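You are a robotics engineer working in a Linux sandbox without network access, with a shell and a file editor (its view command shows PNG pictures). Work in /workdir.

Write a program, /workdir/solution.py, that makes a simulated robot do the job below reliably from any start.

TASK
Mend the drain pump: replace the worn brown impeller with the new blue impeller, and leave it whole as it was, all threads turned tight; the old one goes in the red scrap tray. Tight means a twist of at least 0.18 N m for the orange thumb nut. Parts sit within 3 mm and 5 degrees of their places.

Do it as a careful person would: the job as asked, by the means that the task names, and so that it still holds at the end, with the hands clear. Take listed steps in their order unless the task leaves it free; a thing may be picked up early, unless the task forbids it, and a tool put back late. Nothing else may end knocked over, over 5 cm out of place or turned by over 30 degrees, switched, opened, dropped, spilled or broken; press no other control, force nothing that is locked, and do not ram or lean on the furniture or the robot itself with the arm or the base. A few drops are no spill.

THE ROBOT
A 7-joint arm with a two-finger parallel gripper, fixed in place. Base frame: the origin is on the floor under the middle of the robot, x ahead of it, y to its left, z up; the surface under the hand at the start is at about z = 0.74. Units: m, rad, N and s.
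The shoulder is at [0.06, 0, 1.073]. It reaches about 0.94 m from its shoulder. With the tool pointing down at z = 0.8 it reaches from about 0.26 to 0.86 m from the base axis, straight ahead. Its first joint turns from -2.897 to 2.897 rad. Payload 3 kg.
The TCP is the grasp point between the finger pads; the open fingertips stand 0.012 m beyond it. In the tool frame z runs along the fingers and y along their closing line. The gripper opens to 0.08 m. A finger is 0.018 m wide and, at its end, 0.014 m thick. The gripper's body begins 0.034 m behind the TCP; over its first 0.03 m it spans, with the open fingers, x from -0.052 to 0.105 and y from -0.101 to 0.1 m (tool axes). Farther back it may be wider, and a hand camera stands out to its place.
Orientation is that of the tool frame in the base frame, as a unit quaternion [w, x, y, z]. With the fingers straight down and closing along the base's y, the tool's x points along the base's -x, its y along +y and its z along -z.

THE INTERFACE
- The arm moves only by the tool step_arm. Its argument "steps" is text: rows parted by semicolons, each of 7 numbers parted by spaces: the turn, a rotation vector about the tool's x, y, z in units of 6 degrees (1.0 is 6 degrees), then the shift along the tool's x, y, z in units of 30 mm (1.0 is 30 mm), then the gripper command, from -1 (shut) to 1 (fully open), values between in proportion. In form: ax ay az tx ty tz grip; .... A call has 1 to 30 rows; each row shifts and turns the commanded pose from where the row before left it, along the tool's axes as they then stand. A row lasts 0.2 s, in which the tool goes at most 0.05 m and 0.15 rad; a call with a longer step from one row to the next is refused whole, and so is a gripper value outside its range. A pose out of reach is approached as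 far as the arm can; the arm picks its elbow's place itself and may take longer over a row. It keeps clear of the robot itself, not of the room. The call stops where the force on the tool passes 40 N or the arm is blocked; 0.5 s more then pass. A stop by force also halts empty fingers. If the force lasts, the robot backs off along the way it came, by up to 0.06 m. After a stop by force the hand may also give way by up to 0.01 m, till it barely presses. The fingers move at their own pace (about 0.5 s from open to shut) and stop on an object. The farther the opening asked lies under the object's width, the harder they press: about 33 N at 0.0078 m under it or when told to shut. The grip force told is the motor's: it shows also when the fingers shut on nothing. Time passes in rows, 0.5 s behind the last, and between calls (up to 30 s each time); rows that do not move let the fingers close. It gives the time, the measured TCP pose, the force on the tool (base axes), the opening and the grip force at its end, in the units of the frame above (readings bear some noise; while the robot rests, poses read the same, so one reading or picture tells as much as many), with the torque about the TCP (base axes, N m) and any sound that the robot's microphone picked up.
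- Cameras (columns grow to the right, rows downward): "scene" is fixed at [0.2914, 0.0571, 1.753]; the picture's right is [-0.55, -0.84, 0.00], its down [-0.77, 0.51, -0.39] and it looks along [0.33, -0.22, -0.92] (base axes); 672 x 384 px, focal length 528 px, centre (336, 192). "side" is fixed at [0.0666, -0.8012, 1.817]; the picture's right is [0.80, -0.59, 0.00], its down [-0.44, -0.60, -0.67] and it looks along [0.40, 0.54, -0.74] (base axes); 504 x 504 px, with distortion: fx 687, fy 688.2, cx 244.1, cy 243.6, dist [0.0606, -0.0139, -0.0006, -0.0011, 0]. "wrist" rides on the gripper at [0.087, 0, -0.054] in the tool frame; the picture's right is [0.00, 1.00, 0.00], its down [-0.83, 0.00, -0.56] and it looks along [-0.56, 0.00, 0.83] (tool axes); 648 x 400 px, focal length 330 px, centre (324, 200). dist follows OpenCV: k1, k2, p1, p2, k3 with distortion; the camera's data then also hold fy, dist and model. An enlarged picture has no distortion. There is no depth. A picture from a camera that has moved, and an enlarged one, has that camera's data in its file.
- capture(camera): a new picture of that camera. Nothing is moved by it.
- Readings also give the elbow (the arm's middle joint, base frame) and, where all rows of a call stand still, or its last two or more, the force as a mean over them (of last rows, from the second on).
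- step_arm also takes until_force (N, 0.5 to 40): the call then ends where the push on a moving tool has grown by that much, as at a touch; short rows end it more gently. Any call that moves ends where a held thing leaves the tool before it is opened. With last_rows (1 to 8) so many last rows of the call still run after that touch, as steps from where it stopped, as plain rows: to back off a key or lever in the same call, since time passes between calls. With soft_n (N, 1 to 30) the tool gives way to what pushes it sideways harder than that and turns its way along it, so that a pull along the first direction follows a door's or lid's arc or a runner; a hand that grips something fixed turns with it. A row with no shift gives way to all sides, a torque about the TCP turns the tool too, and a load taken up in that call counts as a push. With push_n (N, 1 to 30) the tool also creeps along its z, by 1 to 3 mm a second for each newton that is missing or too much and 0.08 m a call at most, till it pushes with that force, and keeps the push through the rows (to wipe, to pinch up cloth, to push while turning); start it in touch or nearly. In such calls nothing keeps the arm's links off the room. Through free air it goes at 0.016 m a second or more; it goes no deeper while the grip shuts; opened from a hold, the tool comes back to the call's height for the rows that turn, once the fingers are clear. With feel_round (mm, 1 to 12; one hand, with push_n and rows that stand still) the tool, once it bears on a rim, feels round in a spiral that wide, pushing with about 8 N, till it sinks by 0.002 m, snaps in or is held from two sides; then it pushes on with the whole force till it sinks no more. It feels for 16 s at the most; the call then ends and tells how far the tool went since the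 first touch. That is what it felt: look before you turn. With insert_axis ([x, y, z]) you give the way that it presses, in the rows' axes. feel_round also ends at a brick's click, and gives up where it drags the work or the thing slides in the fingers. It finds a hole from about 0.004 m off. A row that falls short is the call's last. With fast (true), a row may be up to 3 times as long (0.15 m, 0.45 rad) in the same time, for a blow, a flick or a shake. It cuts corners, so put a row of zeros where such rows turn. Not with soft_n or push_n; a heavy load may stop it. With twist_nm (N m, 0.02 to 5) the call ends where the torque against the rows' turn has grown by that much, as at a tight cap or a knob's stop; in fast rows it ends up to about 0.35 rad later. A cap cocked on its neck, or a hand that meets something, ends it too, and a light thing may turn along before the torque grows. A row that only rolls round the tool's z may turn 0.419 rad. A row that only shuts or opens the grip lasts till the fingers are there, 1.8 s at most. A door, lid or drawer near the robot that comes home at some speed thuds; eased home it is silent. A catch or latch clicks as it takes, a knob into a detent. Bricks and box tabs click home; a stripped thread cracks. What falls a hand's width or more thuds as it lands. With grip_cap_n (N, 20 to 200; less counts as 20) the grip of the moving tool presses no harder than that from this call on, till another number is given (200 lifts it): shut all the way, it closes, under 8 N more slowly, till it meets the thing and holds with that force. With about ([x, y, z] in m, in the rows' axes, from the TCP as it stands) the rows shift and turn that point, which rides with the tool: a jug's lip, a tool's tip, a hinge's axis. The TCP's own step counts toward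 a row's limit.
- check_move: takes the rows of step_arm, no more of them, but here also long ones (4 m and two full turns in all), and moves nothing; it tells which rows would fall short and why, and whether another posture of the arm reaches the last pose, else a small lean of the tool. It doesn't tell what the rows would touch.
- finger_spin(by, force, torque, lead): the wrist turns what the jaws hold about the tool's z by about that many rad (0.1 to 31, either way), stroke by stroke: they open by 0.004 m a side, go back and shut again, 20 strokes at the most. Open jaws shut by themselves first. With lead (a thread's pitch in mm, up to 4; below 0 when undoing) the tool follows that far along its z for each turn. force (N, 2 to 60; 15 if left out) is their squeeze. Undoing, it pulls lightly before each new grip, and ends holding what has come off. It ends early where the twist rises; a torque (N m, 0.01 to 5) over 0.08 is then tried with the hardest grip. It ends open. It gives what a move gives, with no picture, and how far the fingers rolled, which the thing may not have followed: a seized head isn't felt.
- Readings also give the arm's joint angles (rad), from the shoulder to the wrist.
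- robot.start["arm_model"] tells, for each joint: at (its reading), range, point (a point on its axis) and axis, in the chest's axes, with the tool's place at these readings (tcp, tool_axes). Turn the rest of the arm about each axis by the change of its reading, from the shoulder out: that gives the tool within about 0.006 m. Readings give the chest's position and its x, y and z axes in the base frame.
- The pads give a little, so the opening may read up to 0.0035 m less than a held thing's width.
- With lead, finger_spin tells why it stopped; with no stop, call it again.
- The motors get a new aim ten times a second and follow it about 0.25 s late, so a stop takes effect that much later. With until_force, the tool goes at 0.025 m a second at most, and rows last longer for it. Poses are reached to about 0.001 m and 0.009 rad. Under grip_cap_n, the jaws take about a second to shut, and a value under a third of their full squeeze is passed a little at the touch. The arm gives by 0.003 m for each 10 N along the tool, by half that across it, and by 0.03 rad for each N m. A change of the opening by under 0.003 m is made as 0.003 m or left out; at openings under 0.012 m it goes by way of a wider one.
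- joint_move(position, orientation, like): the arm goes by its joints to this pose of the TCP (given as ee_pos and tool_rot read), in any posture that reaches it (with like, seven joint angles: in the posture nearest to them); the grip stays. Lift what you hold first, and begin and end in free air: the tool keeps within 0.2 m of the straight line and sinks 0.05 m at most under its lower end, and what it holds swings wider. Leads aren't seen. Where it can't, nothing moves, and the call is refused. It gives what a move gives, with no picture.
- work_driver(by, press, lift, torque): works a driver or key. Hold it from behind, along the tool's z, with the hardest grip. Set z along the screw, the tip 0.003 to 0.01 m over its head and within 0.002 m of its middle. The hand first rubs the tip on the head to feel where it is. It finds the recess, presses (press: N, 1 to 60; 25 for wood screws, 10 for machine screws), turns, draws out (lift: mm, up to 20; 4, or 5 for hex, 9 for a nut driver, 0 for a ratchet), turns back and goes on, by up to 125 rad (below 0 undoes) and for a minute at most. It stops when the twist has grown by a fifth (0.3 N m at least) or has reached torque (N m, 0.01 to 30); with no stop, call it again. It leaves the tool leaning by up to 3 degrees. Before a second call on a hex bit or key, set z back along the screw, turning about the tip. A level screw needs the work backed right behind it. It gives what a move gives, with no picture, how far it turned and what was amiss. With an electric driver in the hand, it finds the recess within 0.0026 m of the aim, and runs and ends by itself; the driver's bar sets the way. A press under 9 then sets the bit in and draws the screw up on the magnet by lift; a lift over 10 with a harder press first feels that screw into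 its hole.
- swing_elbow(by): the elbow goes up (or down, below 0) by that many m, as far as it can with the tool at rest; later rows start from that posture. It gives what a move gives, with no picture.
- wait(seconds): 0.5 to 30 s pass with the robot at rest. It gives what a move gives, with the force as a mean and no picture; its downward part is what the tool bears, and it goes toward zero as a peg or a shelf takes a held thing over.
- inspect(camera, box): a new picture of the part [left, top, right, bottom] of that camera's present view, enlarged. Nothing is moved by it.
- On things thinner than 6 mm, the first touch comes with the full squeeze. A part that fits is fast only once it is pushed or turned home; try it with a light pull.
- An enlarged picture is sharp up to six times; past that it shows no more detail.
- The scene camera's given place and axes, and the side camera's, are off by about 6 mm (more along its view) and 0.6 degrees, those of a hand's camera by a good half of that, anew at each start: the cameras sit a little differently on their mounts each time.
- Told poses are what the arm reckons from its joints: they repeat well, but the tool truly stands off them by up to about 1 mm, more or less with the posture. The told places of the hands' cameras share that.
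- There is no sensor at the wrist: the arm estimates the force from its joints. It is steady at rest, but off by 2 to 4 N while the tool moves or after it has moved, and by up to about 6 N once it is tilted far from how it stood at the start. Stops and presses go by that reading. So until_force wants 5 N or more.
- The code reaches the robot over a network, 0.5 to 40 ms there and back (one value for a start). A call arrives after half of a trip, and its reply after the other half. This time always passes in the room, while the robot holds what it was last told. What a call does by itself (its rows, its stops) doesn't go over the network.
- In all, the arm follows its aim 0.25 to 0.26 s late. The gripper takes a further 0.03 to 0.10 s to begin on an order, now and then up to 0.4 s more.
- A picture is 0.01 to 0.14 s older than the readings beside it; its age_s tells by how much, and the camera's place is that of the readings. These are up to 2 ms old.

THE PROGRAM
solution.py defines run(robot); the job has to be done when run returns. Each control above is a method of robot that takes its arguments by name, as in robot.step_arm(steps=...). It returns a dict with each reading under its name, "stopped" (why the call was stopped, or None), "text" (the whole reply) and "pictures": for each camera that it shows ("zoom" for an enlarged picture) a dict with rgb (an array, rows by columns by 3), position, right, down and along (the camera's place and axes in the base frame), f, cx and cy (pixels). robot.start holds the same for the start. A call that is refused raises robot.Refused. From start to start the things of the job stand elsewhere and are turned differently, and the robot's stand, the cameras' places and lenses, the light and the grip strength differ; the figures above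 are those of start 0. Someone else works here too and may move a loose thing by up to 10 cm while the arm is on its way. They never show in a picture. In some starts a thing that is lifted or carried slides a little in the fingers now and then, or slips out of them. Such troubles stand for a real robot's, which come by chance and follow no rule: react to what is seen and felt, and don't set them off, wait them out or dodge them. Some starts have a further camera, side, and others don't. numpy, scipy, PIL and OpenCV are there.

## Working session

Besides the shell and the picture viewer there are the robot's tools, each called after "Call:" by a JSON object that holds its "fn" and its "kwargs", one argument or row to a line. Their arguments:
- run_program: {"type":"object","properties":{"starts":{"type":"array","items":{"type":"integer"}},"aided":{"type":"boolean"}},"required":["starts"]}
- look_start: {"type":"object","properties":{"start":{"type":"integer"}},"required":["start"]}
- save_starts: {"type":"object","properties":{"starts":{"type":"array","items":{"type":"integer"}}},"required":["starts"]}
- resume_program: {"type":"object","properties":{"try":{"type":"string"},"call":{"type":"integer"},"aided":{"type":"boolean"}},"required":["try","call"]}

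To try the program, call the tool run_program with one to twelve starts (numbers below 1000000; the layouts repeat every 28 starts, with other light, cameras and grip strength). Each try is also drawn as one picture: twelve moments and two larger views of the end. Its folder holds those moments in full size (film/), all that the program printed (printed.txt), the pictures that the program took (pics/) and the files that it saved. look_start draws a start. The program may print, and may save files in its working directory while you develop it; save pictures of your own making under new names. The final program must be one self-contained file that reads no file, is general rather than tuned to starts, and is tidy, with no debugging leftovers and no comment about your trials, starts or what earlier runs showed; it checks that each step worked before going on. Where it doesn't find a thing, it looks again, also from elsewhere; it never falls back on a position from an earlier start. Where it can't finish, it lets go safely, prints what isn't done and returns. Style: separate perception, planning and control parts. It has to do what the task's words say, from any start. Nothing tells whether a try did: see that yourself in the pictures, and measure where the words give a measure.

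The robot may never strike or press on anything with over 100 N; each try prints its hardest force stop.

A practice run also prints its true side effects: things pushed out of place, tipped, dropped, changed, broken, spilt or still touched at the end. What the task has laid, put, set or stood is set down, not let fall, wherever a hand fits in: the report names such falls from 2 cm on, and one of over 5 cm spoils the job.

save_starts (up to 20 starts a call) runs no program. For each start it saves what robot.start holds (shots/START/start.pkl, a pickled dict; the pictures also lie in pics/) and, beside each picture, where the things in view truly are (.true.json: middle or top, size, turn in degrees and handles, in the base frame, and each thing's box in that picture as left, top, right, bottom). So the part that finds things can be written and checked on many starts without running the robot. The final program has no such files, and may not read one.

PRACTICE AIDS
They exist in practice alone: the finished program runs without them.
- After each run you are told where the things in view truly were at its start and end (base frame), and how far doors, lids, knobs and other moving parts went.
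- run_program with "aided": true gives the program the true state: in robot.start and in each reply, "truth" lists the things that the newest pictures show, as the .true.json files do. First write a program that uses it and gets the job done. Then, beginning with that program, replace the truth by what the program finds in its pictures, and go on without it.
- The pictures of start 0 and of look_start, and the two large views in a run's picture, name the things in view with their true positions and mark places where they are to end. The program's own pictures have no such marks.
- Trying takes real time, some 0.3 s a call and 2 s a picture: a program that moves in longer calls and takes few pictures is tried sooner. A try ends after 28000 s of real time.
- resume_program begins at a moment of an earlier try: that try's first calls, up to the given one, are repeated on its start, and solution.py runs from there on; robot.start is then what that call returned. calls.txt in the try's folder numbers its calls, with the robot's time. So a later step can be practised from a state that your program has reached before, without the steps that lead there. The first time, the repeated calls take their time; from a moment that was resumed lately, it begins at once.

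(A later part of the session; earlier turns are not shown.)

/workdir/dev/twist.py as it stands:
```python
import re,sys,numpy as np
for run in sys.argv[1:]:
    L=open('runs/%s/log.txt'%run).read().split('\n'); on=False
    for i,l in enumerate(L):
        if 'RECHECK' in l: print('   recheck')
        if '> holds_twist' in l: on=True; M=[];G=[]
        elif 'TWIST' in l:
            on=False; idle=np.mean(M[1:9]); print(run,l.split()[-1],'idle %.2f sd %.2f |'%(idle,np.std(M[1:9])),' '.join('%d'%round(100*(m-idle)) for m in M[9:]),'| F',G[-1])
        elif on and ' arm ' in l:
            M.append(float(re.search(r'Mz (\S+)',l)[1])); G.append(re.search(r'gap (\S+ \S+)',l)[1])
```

Call:
{"fn": "resume_program", "kwargs": {
  "try": "017_start13",
  "call": 322,
  "aided": true
}}

```text
start 13: the program ran to its end; ended at 1647 s after 771 calls; force stops 1, the hardest at 40 N; side effects: none; picture: runs/019_start13/film.png
truly, at the start (base frame, m): pump body middle [0.281, 0.587, 0.79], turned -13.0 degrees; blue impeller middle [-0.02, 0.61, 0.761], turned -160.0 degrees; seal ring middle [0.281, 0.587, 0.819], turned -13.0 degrees; pump cover middle [0.284, 0.6, 0.846], turned -13.0 degrees; orange thumb nut middle [0.293, 0.637, 0.84], turned -13.0 degrees; orange thumb nut middle [0.231, 0.572, 0.84], turned -13.0 degrees; orange thumb nut middle [0.319, 0.551, 0.84], turned -13.0 degrees; worn brown impeller middle [0.281, 0.587, 0.815], turned -13.0 degrees; scrap top [0.539, 0.652, 0.744], turned 34.0 degrees
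truly, at the end (base frame, m): pump body middle [0.283, 0.588, 0.79], turned -11.0 degrees; blue impeller middle [-0.02, 0.61, 0.761], turned -160.0 degrees; seal ring middle [0.284, 0.587, 0.819], turned 5.0 degrees; pump cover middle [0.442, 0.421, 0.759], turned -20.0 degrees; orange thumb nut middle [0.313, 0.409, 0.748], turned -1.0 degrees; orange thumb nut middle [0.142, 0.472, 0.748], turned -112.0 degrees; orange thumb nut middle [0.238, 0.412, 0.748], turned -166.0 degrees; worn brown impeller middle [0.283, 0.587, 0.815], turned 104.0 degrees; scrap top [0.539, 0.652, 0.744], turned 34.0 degrees; red scrap tray middle [0.539, 0.652, 0.754], turned 34.0 degrees; spares tray middle [-0.011, 0.639, 0.748], turned -1.0 degrees; pump leaflet middle [0.255, 0.936, 0.873], turned 4.0 degrees
A (0.047, 200, 0.01) 47/0:28! 41/14:0!f>48 47/4:25! 48/6:1f>55* 48/6:-0f>55* 47/0:28! 47/0:29! 47/0:28! 47/7:1!f>55 48/6:1f>55 48/5:-0f>55 41/16:9! 47/0:26!* 48/5:0f>55 46/8:1!f>55 41/15:3!f>47 48/5:0f>55 48/6:0f>55 48/6:0f>55 47/7:2!f>55
D (0.041, 200, 0.01) 43/14:0>57 62/43:-8f>43 43/11:0f>55* 43/12:1f>55* 43/13:0f>55* 44/11:-1f>55 42/13:-0f>55 43/13:-0f>55 42/13:-1f>55 42/13:0f>55 43/12:-0f>55 43/14:-0f>55 43/12:-1f>55* 43/13:0f>55 42/13:1f>55 41/0:23* 43/13:-0f>55 43/12:0f>55 42/13:5f>55 43/13:0f>55
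H (0.034, 200, 0.01) 38/26:0f>55 39/21:-0f>55 38/22:-2f>55* 37/24:0f>55* 38/22:7f>33 37/27:-0f>55 38/25:0f>55 38/23:1f>55 37/24:-0f>55 38/22:-1f>55 39/21:0f>55 39/20:0f>55 37/24:2f>55 39/20:0f>55 38/23:0f>55 34/0:15!* 39/21:-0f>55 39/20:-0f>55 37/18:1f>55 39/25:1f>55
F (0.047, 200, 0.03) 46/5:18! 48/5:-0f>55 47/7:-1f>55* 48/6:0f>56* 48/6:0f>55 48/6:0f>55 48/6:0f>55 48/6:-1f>55 48/6:0f>55 48/6:1f>55 48/6:-1f>55 48/5:-1f>55 46/7:0!f>55 48/6:0f>55 48/6:-1f>55 48/7:1f>56 48/6:1f>55 48/6:-0f>55 48/6:1f>55 48/6:-1f>55
```

```bash
cd /workdir && grep -h "spot_pump" runs/01[4567]_start*/log.txt | awk '{print $2,$(NF-2),$(NF-1)}' | sort -k1,1 -k2,2 | awk '{a[$1]=a[$1]" "$2} END{for(k in a) print k":"a[k]}' | cut -c1-330; grep -h " track [0-9]" runs/017_start*/log.txt | awk '{print substr($(NF-2),2,3)}' | sort | uniq -c | tr '\n' ' '; python3 dev/twist.py 017_start13 017_start18 017_start25 | cut -c1-150
```

```text
c484: e0.58
c466: 19
c581: 19
c572: e0.61
c469: 19
c1: e0.82 e0.82 e0.82 e0.82 e0.82 e0.82 e0.83 e0.83 e0.83 e0.83 e0.85 e0.85 e0.85 e0.86 e0.86 e0.86 e0.86 e0.86 e0.86 e0.88 e0.89 e0.89 e0.89 e0.92 e0.92 e0.92 e0.93 e0.93 e0.93 e0.93 e0.93 e0.93 e0.94 e0.94 e0.94 e0.96 e0.96 e0.96
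c634: e0.77
c625: e0.59
c584: 19
c4: e0.72 e0.84 e0.85 e0.87 e0.87 e0.87 e0.88 e0.88 e0.89 e0.89
c587: e0.94
c569: 19
c5: 38 e0.62 e0.65 e0.78 e0.80 e0.81 e0.83 e0.85 e0.85 e0.85 e0.85 e0.86 e0.86 e0.86 e0.86 e0.86 e0.86 e0.87 e0.87 e0.87 e0.87 e0.88 e0.88 e0.89 e0.89 e0.89 e0.89 e0.90
c512: e0.61
c481: 19
c472: e0.61
c463: 19
c454: e0.59
c445: e0.58
c8: e0.67
      1 0.2       3 0.3       3 0.4       3 0.5       2 0.6      79 0.7     266 0.8     350 0.9      29 1.0 017_start13 False idle -0.10 sd 0.07 | -15 -8 10 9 0 -18 -12 -17 -14 -17 -16 -14 -3 7 -4 1 -1 2 3 -2 0 0 -19 -11 -5 | F 0.0235 31.9
017_start13 False idle -0.07 sd 0.09 | -31 -5 -4 -16 -19 -16 -1 -1 3 -21 -11 -9 -1 -6 4 -2 11 -2 -24 -18 1 -11 -3 -9 7 | F 0.0235 33.6
017_start13 False idle -0.09 sd 0.09 | -8 -2 -8 -10 0 1 19 14 -1 3 10 6 9 11 -4 -10 3 6 -1 11 24 13 9 2 14 | F 0.0247 33.4
017_start13 False idle -0.20 sd 0.07 | -8 6 4 -3 -2 -11 -9 7 17 15 14 23 28 26 23 27 24 26 28 15 26 20 25 22 22 | F 0.0235 31.9
017_start13 False idle -0.15 sd 0.10 | 16 19 2 1 1 -13 -4 0 -8 -5 -4 5 0 -12 -6 4 8 -1 -1 3 -2 -8 -2 18 10 | F 0.025 31.3
017_start13 True idle -0.10 sd 0.11 | 19 47 36 24 | F 0.0247 36.8
017_start13 True idle -0.09 sd 0.08 | 2 12 18 25 30 28 | F 0.0235 34.0
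017_start13 True idle -0.17 sd 0.05 | 39 35 35 31 | F 0.025 31.4
017_start13 True idle -0.00 sd 0.05 | -11 43 40 36 | F 0.0247 38.7
017_start13 True idle -0.03 sd 0.09 | 8 32 31 32 | F 0.0235 33.0
017_start13 True idle -0.10 sd 0.03 | -16 5 8 10 16 17 25 27 34 | F 0.0252 31.3
017_start18 True idle 0.20 sd 0.08 | 10 22 16 -2 8 16 13 13 14 20 15 17 29 37 | F 0.025 32.3
017_start18 True idle 0.17 sd 0.07 | -2 28 22 14 13 12 18 26 27 21 23 22 4 -1 -2 -7 -3 -4 33 37 34 | F 0.0235 32.4
017_start18 True idle 0.15 sd 0.09 | -6 -15 3 5 5 0 3 5 14 11 5 10 19 25 30 29 | F 0.0235 28.5
017_start18 False idle 0.19 sd 0.07 | -7 29 27 13 16 9 2 -8 -17 12 19 26 11 10 8 5 -1 5 -2 -1 -8 -5 23 29 28 | F 0.0242 30.4
017_start18 True idle 0.16 sd 0.05 | 0 22 32 19 16 13 -3 7 -1 3 29 39 49 | F 0.0236 27.9
017_start18 True idle 0.16 sd 0.10 | 8 -1 5 3 29 35 39 | F 0.0235 32.4
017_start18 True idle 0.06 sd 0.08 | 0 41 28 39 | F 0.0251 34.4
017_start18 True idle 0.12 sd 0.06 | 10 52 44 58 | F 0.024 34.5
017_start18 True idle 0.12 sd 0.11 | 9 42 37 46 | F 0.025 34.4
017_start18 True idle 0.15 sd 0.05 | 7 20 18 29 28 20 9 -3 -12 -18 2 19 31 29 24 | F 0.0247 34.1
017_start25 True idle 0.03 sd 0.08 | -5 15 8 4 14 0 5 4 6 12 8 35 30 22 | F 0.0233 33.9
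017_start25 True idle 0.07 sd 0.04 | 15 23 10 19 17 52 | F 0.0248 33.9
017_start25 True idle 0.02 sd 0.05 | 1 21 21 22 20 34 32 | F 0.0233 34.4
017_start25 True idle 0.07 sd 0.05 | -15 2 -10 -12 18 52 42 | F 0.0237 33.4
017_start25 True idle 0.04 sd 0.06 | 6 18 -6 -10 28 42 51 | F 0.0237 34.4
017_start25 True idle 0.01 sd 0.06 | 7 42 27 24 | F 0.0252 33.6
```

```bash
cd /workdir && wc -l src/*.py && cat src/a_geometry.py
```

```text
  251 src/a_geometry.py
  177 src/b_models.py
  511 src/c_perception.py
  233 src/d_planning.py
  224 src/e_control.py
  474 src/f_job.py
 1870 total
"""Replace the impeller of a drain pump.

The pump is taken apart (three thumb nuts, cover, seal ring, worn impeller) and
put together again round the new impeller. Every part is found by fitting a
model of its edges to pictures of the hand camera, both where it lies and in the
fingers, and every step is checked before the next one begins.

Sections: geometry, models, perception, planning, control, the job.
Units are m, rad, N and s; poses are 4 x 4 matrices in the base frame.
"""
import copy
from dataclasses import dataclass
from functools import cached_property
from typing import NamedTuple

import cv2
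import numpy as np
from scipy import ndimage
from scipy.spatial.transform import Rotation

MM = 0.001
X, Y, UP = np.eye(3)
TABLE = 0.74


# =============================================================================
# Geometry
# =============================================================================

def turn(rotvec):
    return Rotation.from_rotvec(rotvec).as_matrix()


def rotvec_of(matrix):
    return Rotation.from_matrix(matrix).as_rotvec()


def pose(position=(0, 0, 0), rotation=None):
    result = np.eye(4)
    result[:3, 3] = position
    if rotation is not None:
        result[:3, :3] = rotation
    return result


def spin(yaw):
    return pose(rotation=turn(yaw * UP))


def inverse(frame):
    return np.linalg.inv(frame)


def apply(frame, points):
    return np.asarray(points) @ frame[:3, :3].T + frame[:3, 3]


def origin(frame):
    return frame[:3, 3].copy()


def shifted(frame, shift):
    return pose(shift) @ frame


def turned(frame, rotvec, about):
    return pose(about, turn(rotvec)) @ pose(-about) @ frame


def at_height(point, height):
    return np.array([point[0], point[1], height])


def ray(angle):
    return np.array([np.cos(angle), np.sin(angle), 0.0])


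def bearing(vector):
    return float(np.arctan2(vector[1], vector[0]))


def tilt_of(frame):
    return float(np.arccos(np.clip(frame[2, 2], -1, 1)))


def unit(vector):
    return vector / (np.linalg.norm(vector, axis=-1, keepdims=True) + 1e-12)


def wrap(angle, period=2 * np.pi):
    return (angle + period / 2) % period - period / 2


def flat_distance(a, b):
    return float(np.hypot(a[0] - b[0], a[1] - b[1]))


def lattice(*axes):
    return np.stack(np.meshgrid(*axes, indexing="ij"), -1).reshape(-1, len(axes))


def spread(low, high, step):
    return np.linspace(low, high, int(np.ceil((high - low) / step - 1e-6)) + 1)


def hand_pose(position, yaw, lean=(0, 0, 0)):
    """Fingers down with the camera looking towards yaw, then leant by a level rotation vector."""
    return pose(position, turn(lean) @ turn(yaw * UP) @ np.diag([-1.0, 1.0, -1.0]))


def lean_of(hand):
    axis = np.cross(-UP, hand[:3, 2])
    return unit(axis) * np.arctan2(np.linalg.norm(axis), -hand[2, 2])


def lean_angle(hand):
    return float(np.linalg.norm(lean_of(hand)))


def yaw_of(hand):
    return bearing(turn(-lean_of(hand)) @ -hand[:3, 0])


def gap_between(a, b):
    """How far two poses are apart, as the distance of points 4 cm from their origins."""
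    step = inverse(a) @ b
    return np.linalg.norm(np.r_[origin(step), 0.04 * rotvec_of(step[:3, :3])])


def _slab(start, step, low, high):
    step = np.where(np.abs(step) < 1e-12, 1e-12, step)
    a, b = (low - start) / step, (high - start) / step
    return np.minimum(a, b), np.maximum(a, b)


def _line(a, b, spacing):
    count = max(2, int(np.linalg.norm(b - a) / spacing))
    share = (np.arange(count)[:, None] + 0.5) / count
    return a + share * (b - a), np.tile(unit(b - a), (count, 1))


def _circle(radius, height, spacing):
    angle = np.linspace(0, 2 * np.pi, max(12, int(2 * np.pi * radius / spacing)), endpoint=False)
    cos, sin = np.cos(angle), np.sin(angle)
    return np.c_[radius * cos, radius * sin, height + 0 * cos], np.c_[-sin, cos, 0 * cos]


class Solid:
    """A piece of a model. 'show' names those of its edges that pictures can be matched to."""

    SKIN = 0.2 * MM     # solids are shrunk by this much so as not to hide their own edges

    def __init__(self, show, colour):
        self.place, self.show, self.colour = np.eye(4), show.split(), colour


class Tube(Solid):
    """An upright cylinder, with or without a bore. Sizes are given in mm."""

    def __init__(self, radius, low, high, bore=0.0, x=0.0, show="top bottom sides", colour=None):
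        super().__init__(show, colour)
        self.radius, self.low, self.high, self.bore = np.array([radius, low, high, bore]) * MM
        self.place = pose(x * MM * X)

    def edges(self, eye, spacing):
        for name, radius, height in (("top", self.radius, self.high), ("bottom", self.radius, self.low),
                                     ("mouth", self.bore, self.high), ("outlet", self.bore, self.low)):
            if name in self.show:
                yield _circle(radius, height, spacing)
        distance = np.hypot(*eye[:2])
        if "sides" in self.show and distance > 1.5 * self.radius:
            for sign in (-1, 1):
                foot = self.radius * ray(bearing(eye) + sign * np.arccos(self.radius / distance))
                yield _line(foot + self.low * UP, foot + self.high * UP, spacing)

    def surface(self, spacing):
        radii = spread(self.bore, self.radius, spacing)
        heights = spread(self.low - self.SKIN, self.high + self.SKIN, spacing)
        circles = [(radius, height) for radius in (radii[1:] + radii[:-1]) / 2 for height in heights[[0, -1]]]
        circles += [(self.radius, height) for height in (heights[1:] + heights[:-1]) / 2]
        return np.concatenate([_circle(radius, height, spacing)[0] for radius, height in circles])

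    @staticmethod
    def _chord(points, step, radius):
        a = np.sum(step[:, :2] ** 2, 1) + 1e-15
        b = np.sum(points[:, :2] * step[:, :2], 1)
        root = np.sqrt(np.maximum(b * b - a * (np.sum(points[:, :2] ** 2, 1) - radius ** 2), 0))
        return (-b - root) / a, (-b + root) / a

    def hides(self, points, eye):
        step = eye - points
        enter, leave = _slab(points[:, 2], step[:, 2], self.low - self.SKIN / 4, self.high + self.SKIN / 4)
        near, far = self._chord(points, step, self.radius - self.SKIN)
        enter, leave = np.maximum(np.maximum(enter, near), 0), np.minimum(np.minimum(leave, far), 1)
        blocked = leave > enter
        if self.bore:
            near, far = self._chord(points, step, self.bore + self.SKIN)
            blocked &= (near > enter) | (far < leave)
        return blocked


class Box(Solid):
    """A box between two corners, given in mm."""

    def __init__(self, low, high, show="", colour=None):
        super().__init__(show, colour)
        self.low, self.high = np.minimum(low, high) * MM, np.maximum(low, high) * MM

    def edges(self, eye, spacing):
        (x0, y0, z0), (x1, y1, z1) = self.low, self.high
        corners = [(x0, y0), (x1, y0), (x1, y1), (x0, y1)]
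        for name, height in (("top", z1), ("bottom", z0)):
            if name in self.show:
                for a, b in zip(corners, corners[1:] + corners[:1]):
                    yield _line(at_height(a, height), at_height(b, height), 1.5 * spacing)

    def surface(self, spacing):
        low, high = self.low - self.SKIN, self.high + self.SKIN
        points = lattice(*[spread(a, b, spacing) for a, b in zip(low, high)])
        return points[np.any(np.isclose(points, low) | np.isclose(points, high), 1)]

    def hides(self, points, eye):
        skin = self.SKIN * np.array([1, 1, -0.25])
        enter, leave = _slab(points, eye - points, self.low + skin, self.high - skin)
        return np.minimum(leave.min(1), 1) > np.maximum(enter.max(1), 0)


def moved(solids, frame):
    copies = [copy.copy(solid) for solid in solids]
    for solid in copies:
        solid.place = frame @ solid.place
    return copies


def around(solids, angles):
    return [solid for angle in angles for solid in moved(solids, spin(angle))]


def surface_of(solids, spacing):
    return np.concatenate([apply(solid.place, solid.surface(spacing)) for solid in solids])


def hidden_by(solids, points, eye):
    """Which of the points the solids hide from the eye. A seam between two solids counts as hidden."""
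    hidden = np.zeros(len(points), bool)
    for solid in solids:
        back = inverse(solid.place)
        hidden |= solid.hides(apply(back, points), apply(back, eye))
    return hidden
```

```bash
cd /workdir && cat src/b_models.py
```

```text
# =============================================================================
# Models
# =============================================================================

STUD_ANGLES = np.radians([90, 210, 330])
STUD_CIRCLE = 52 * MM
STUD_TIP = 101 * MM
PUMP_TOP = 125 * MM
TRAY_FLOOR, TRAY_HEIGHT = 4 * MM, 31 * MM
SUPPORTS = np.array([0, TRAY_FLOOR, 8 * MM])     # heights of the table, a tray's floor and the base plate
TRAY_INSIDE = np.array([128, 108]) * MM

PUMP_BODY = [
    Box((-80, -65, 0), (80, 65, 8), "top"),                         # base plate
    Box((-17.4, -55.4, 10), (17.4, -30, 39), "top"),                # coil
    Box((-14, -52, 38), (14, -36, 39), colour="red"),
    Box((-24, -29, 8), (24, 24, 38)),                               # motor
    Tube(34, 50, 56.6, show="bottom"),                              # flange
    Tube(30.9, 56.6, 78.4, 25.2, show="top mouth sides"),           # housing
    Box((25, -11, 54), (78, 11, 76)),                               # outlet
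] + around([
    Tube(4.9, 8, 50, x=52, show="sides"),                           # leg
    Tube(7.5, 50, 87, x=52),                                        # post
    Tube(2.7, 87, 101, x=52, show="top sides"),                     # stud
    Box((28, -2, 52), (46, 2, 72)),                                 # web
], STUD_ANGLES)

TRAY_WALLS = around([Box((64, -57, -4), (67, 57, 27)), Box((-67, 54, -4), (67, 57, 27))], [0, np.pi])


@dataclass(frozen=True, eq=False)
class Part:
    """A kind of loose part. Its frame is at the middle of its foot, with z along its axis."""
    name: str
    colour: str
    solids: list
    radius: float
    height: float
    symmetry: int       # it looks the same so many times in a turn; 0 if it is round
    seat: float         # height of its foot above the table when it is fitted
    entry: float        # height at which its foot meets the pump when it is lowered
    grip: float         # height of the TCP above its foot
    waist: float        # height of the middle of the cylinder by which it is gripped
    width: float        # of that cylinder
    opening: float      # of the jaws round it
    squeeze: float      # opening asked for to hold it
    give: float = 0.0   # how far it may squash in the jaws

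    @property
    def middle(self):
        return 0.45 * self.height * UP

    @property
    def core(self):
        """The solids that are round about its axis."""
        return [solid for solid in self.solids if isinstance(solid, Tube) and not origin(solid.place).any()]


def impeller(name, colour):
    solids = [Tube(22, 0, 2.5, show="top bottom", colour=colour),
              Tube(7, 2.5, 33.7, show="top sides", colour=colour)]
    solids += around([Box((6, -1.25, 2.5), (21.5, 1.25, 12.3), "top")], np.arange(4) * np.pi / 2)
    return Part(name, colour, solids, radius=0.022, height=0.034, symmetry=4, seat=0.0575, entry=0.079,
                grip=0.0355, waist=0.027, width=0.014, opening=0.026, squeeze=0.0)


WORN = impeller("worn impeller", "brown")
SPARE = impeller("new impeller", "blue")
RING = Part("seal ring", "black",
            [Tube(28.8, 6, 15, 14.9, show="top bottom sides mouth", colour="black"),
             Tube(24.3, 0, 6, 14.9, show="outlet")],
            radius=0.029, height=0.015, symmetry=0, seat=0.072, entry=0.079,
            grip=0.0205, waist=0.0105, width=0.0576, opening=0.070, squeeze=0.047, give=0.016)
COVER = Part("cover", "grey",
             [Tube(33, 0, 5, 10.25, show="top bottom", colour="grey"),
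              Tube(14, 5, 38, 10.25, show="top sides mouth", colour="grey")]
             + around([Tube(10.5, 0, 5, 3.7, x=52, show="top bottom mouth outlet", colour="grey"),
                       Box((30, -8, 0), (46, 8, 5), "top")], STUD_ANGLES),
             radius=0.063, height=0.038, symmetry=3, seat=0.087, entry=STUD_TIP,
             grip=0.026, waist=0.026, width=0.028, opening=0.045, squeeze=0.0)
NUT = Part("thumb nut", "orange",
           [Tube(12.63, 5.85, 14.9, 3.16, show="top bottom", colour="orange"),
            Tube(11.73, 14.9, 16, 3.16, show="top mouth", colour="orange"),
            Tube(6.9, 0, 5.85, 3.16, show="bottom")],
           radius=0.013, height=0.016, symmetry=0, seat=0.0924, entry=STUD_TIP,
           grip=0.018, waist=0.011, width=0.0253, opening=0.033, squeeze=0.0)

THREAD_PITCH = 1 * MM
THREAD_LENGTH = 6 * MM      # a nut that is off its thread stands so high on the stud's plain end


def finger_solids(gap):
    """The fingers in the tool frame."""
    inner = gap / 2 / MM
    return [solid for side in (-1, 1) for solid in (
        Box((-9.5, side * (inner + 0.5), -12), (9.5, side * (inner + 16), 12)),
        Box((-11, side * (inner + 3), -34), (11, side * (inner + 28), -6)))]


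PALM = [Box((-52, -101, -64), (52, 101, -32)), Box((52, -32, -84), (109, 32, -32))]
NECK = [Tube(52, -250, -64)]


@dataclass(eq=False)
class Item:
    """One loose part and what is known of it."""
    part: Part
    seat: np.ndarray            # its place in the pump's frame
    fitted: bool = True
    height: float = 0.0         # above its seat, while it is fitted
    frame: np.ndarray = None    # where it was last seen; None if it has to be sought
    near: np.ndarray = None     # where it went missing
    grip: np.ndarray = None     # its place in the tool frame when it was last held

    @property
    def name(self):
        return self.part.name

    @property
    def middle(self):
        return apply(self.frame, self.part.middle)

    def solids(self, frame=None):
        return moved(self.part.solids, self.frame if frame is None else frame)


class Work:
    """What is known of the things on the table."""

    def __init__(self):
        self.nuts = [Item(NUT, pose(STUD_CIRCLE * ray(angle) + NUT.seat * UP)) for angle in STUD_ANGLES]
        self.cover, self.ring, self.worn = (Item(part, pose(part.seat * UP)) for part in (COVER, RING, WORN))
        self.spare = Item(SPARE, pose(SPARE.seat * UP), fitted=False)
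        self.items = self.nuts + [self.cover, self.ring, self.worn, self.spare]
        self.pump = self.tray = self.held = None

    def seat(self, item):
        return self.pump @ item.seat

    def fitted_solids(self, parts=(NUT, COVER, RING, WORN, SPARE), but=None):
        """The fitted parts of these kinds, in the pump's frame."""
        return [solid for item in self.items if item.fitted and item.part in parts and item is not but
                for solid in item.solids(shifted(item.seat, item.height * UP))]

    def pump_model(self):
        return PUMP_BODY + self.fitted_solids((NUT, COVER, RING))

    def loose(self, but=None):
        return [item for item in self.items
                if not item.fitted and item.frame is not None and item not in (but, self.held)]

    def loose_solids(self, but=None):
        return [solid for item in self.loose(but) for solid in item.solids()]

    def load_solids(self, hand):
        return self.held.solids(hand @ self.held.grip) if self.held else []

    def surroundings(self, item):
        """All known solids but those of one item."""
        tray = [] if self.tray is None else moved(TRAY_WALLS, self.tray)
        return moved(PUMP_BODY + self.fitted_solids(but=item), self.pump) + self.loose_solids(but=item) + tray

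    def twins(self, item):
        """Middles of the other items of the same kind."""
        return [apply(self.seat(other), other.part.middle) if other.fitted else other.middle for other in self.items
                if other.part is item.part and other is not item and (other.fitted or other.frame is not None)]

    def lose(self, item, near):
        item.fitted, item.frame, item.near = False, None, near
        if self.held is item:
            self.held = None

    def in_tray(self, item):
        x, y, z = apply(inverse(self.tray), item.middle)
        return bool(np.all(np.abs([x, y]) < TRAY_INSIDE / 2 - 0.012) and z < 0.022)
```

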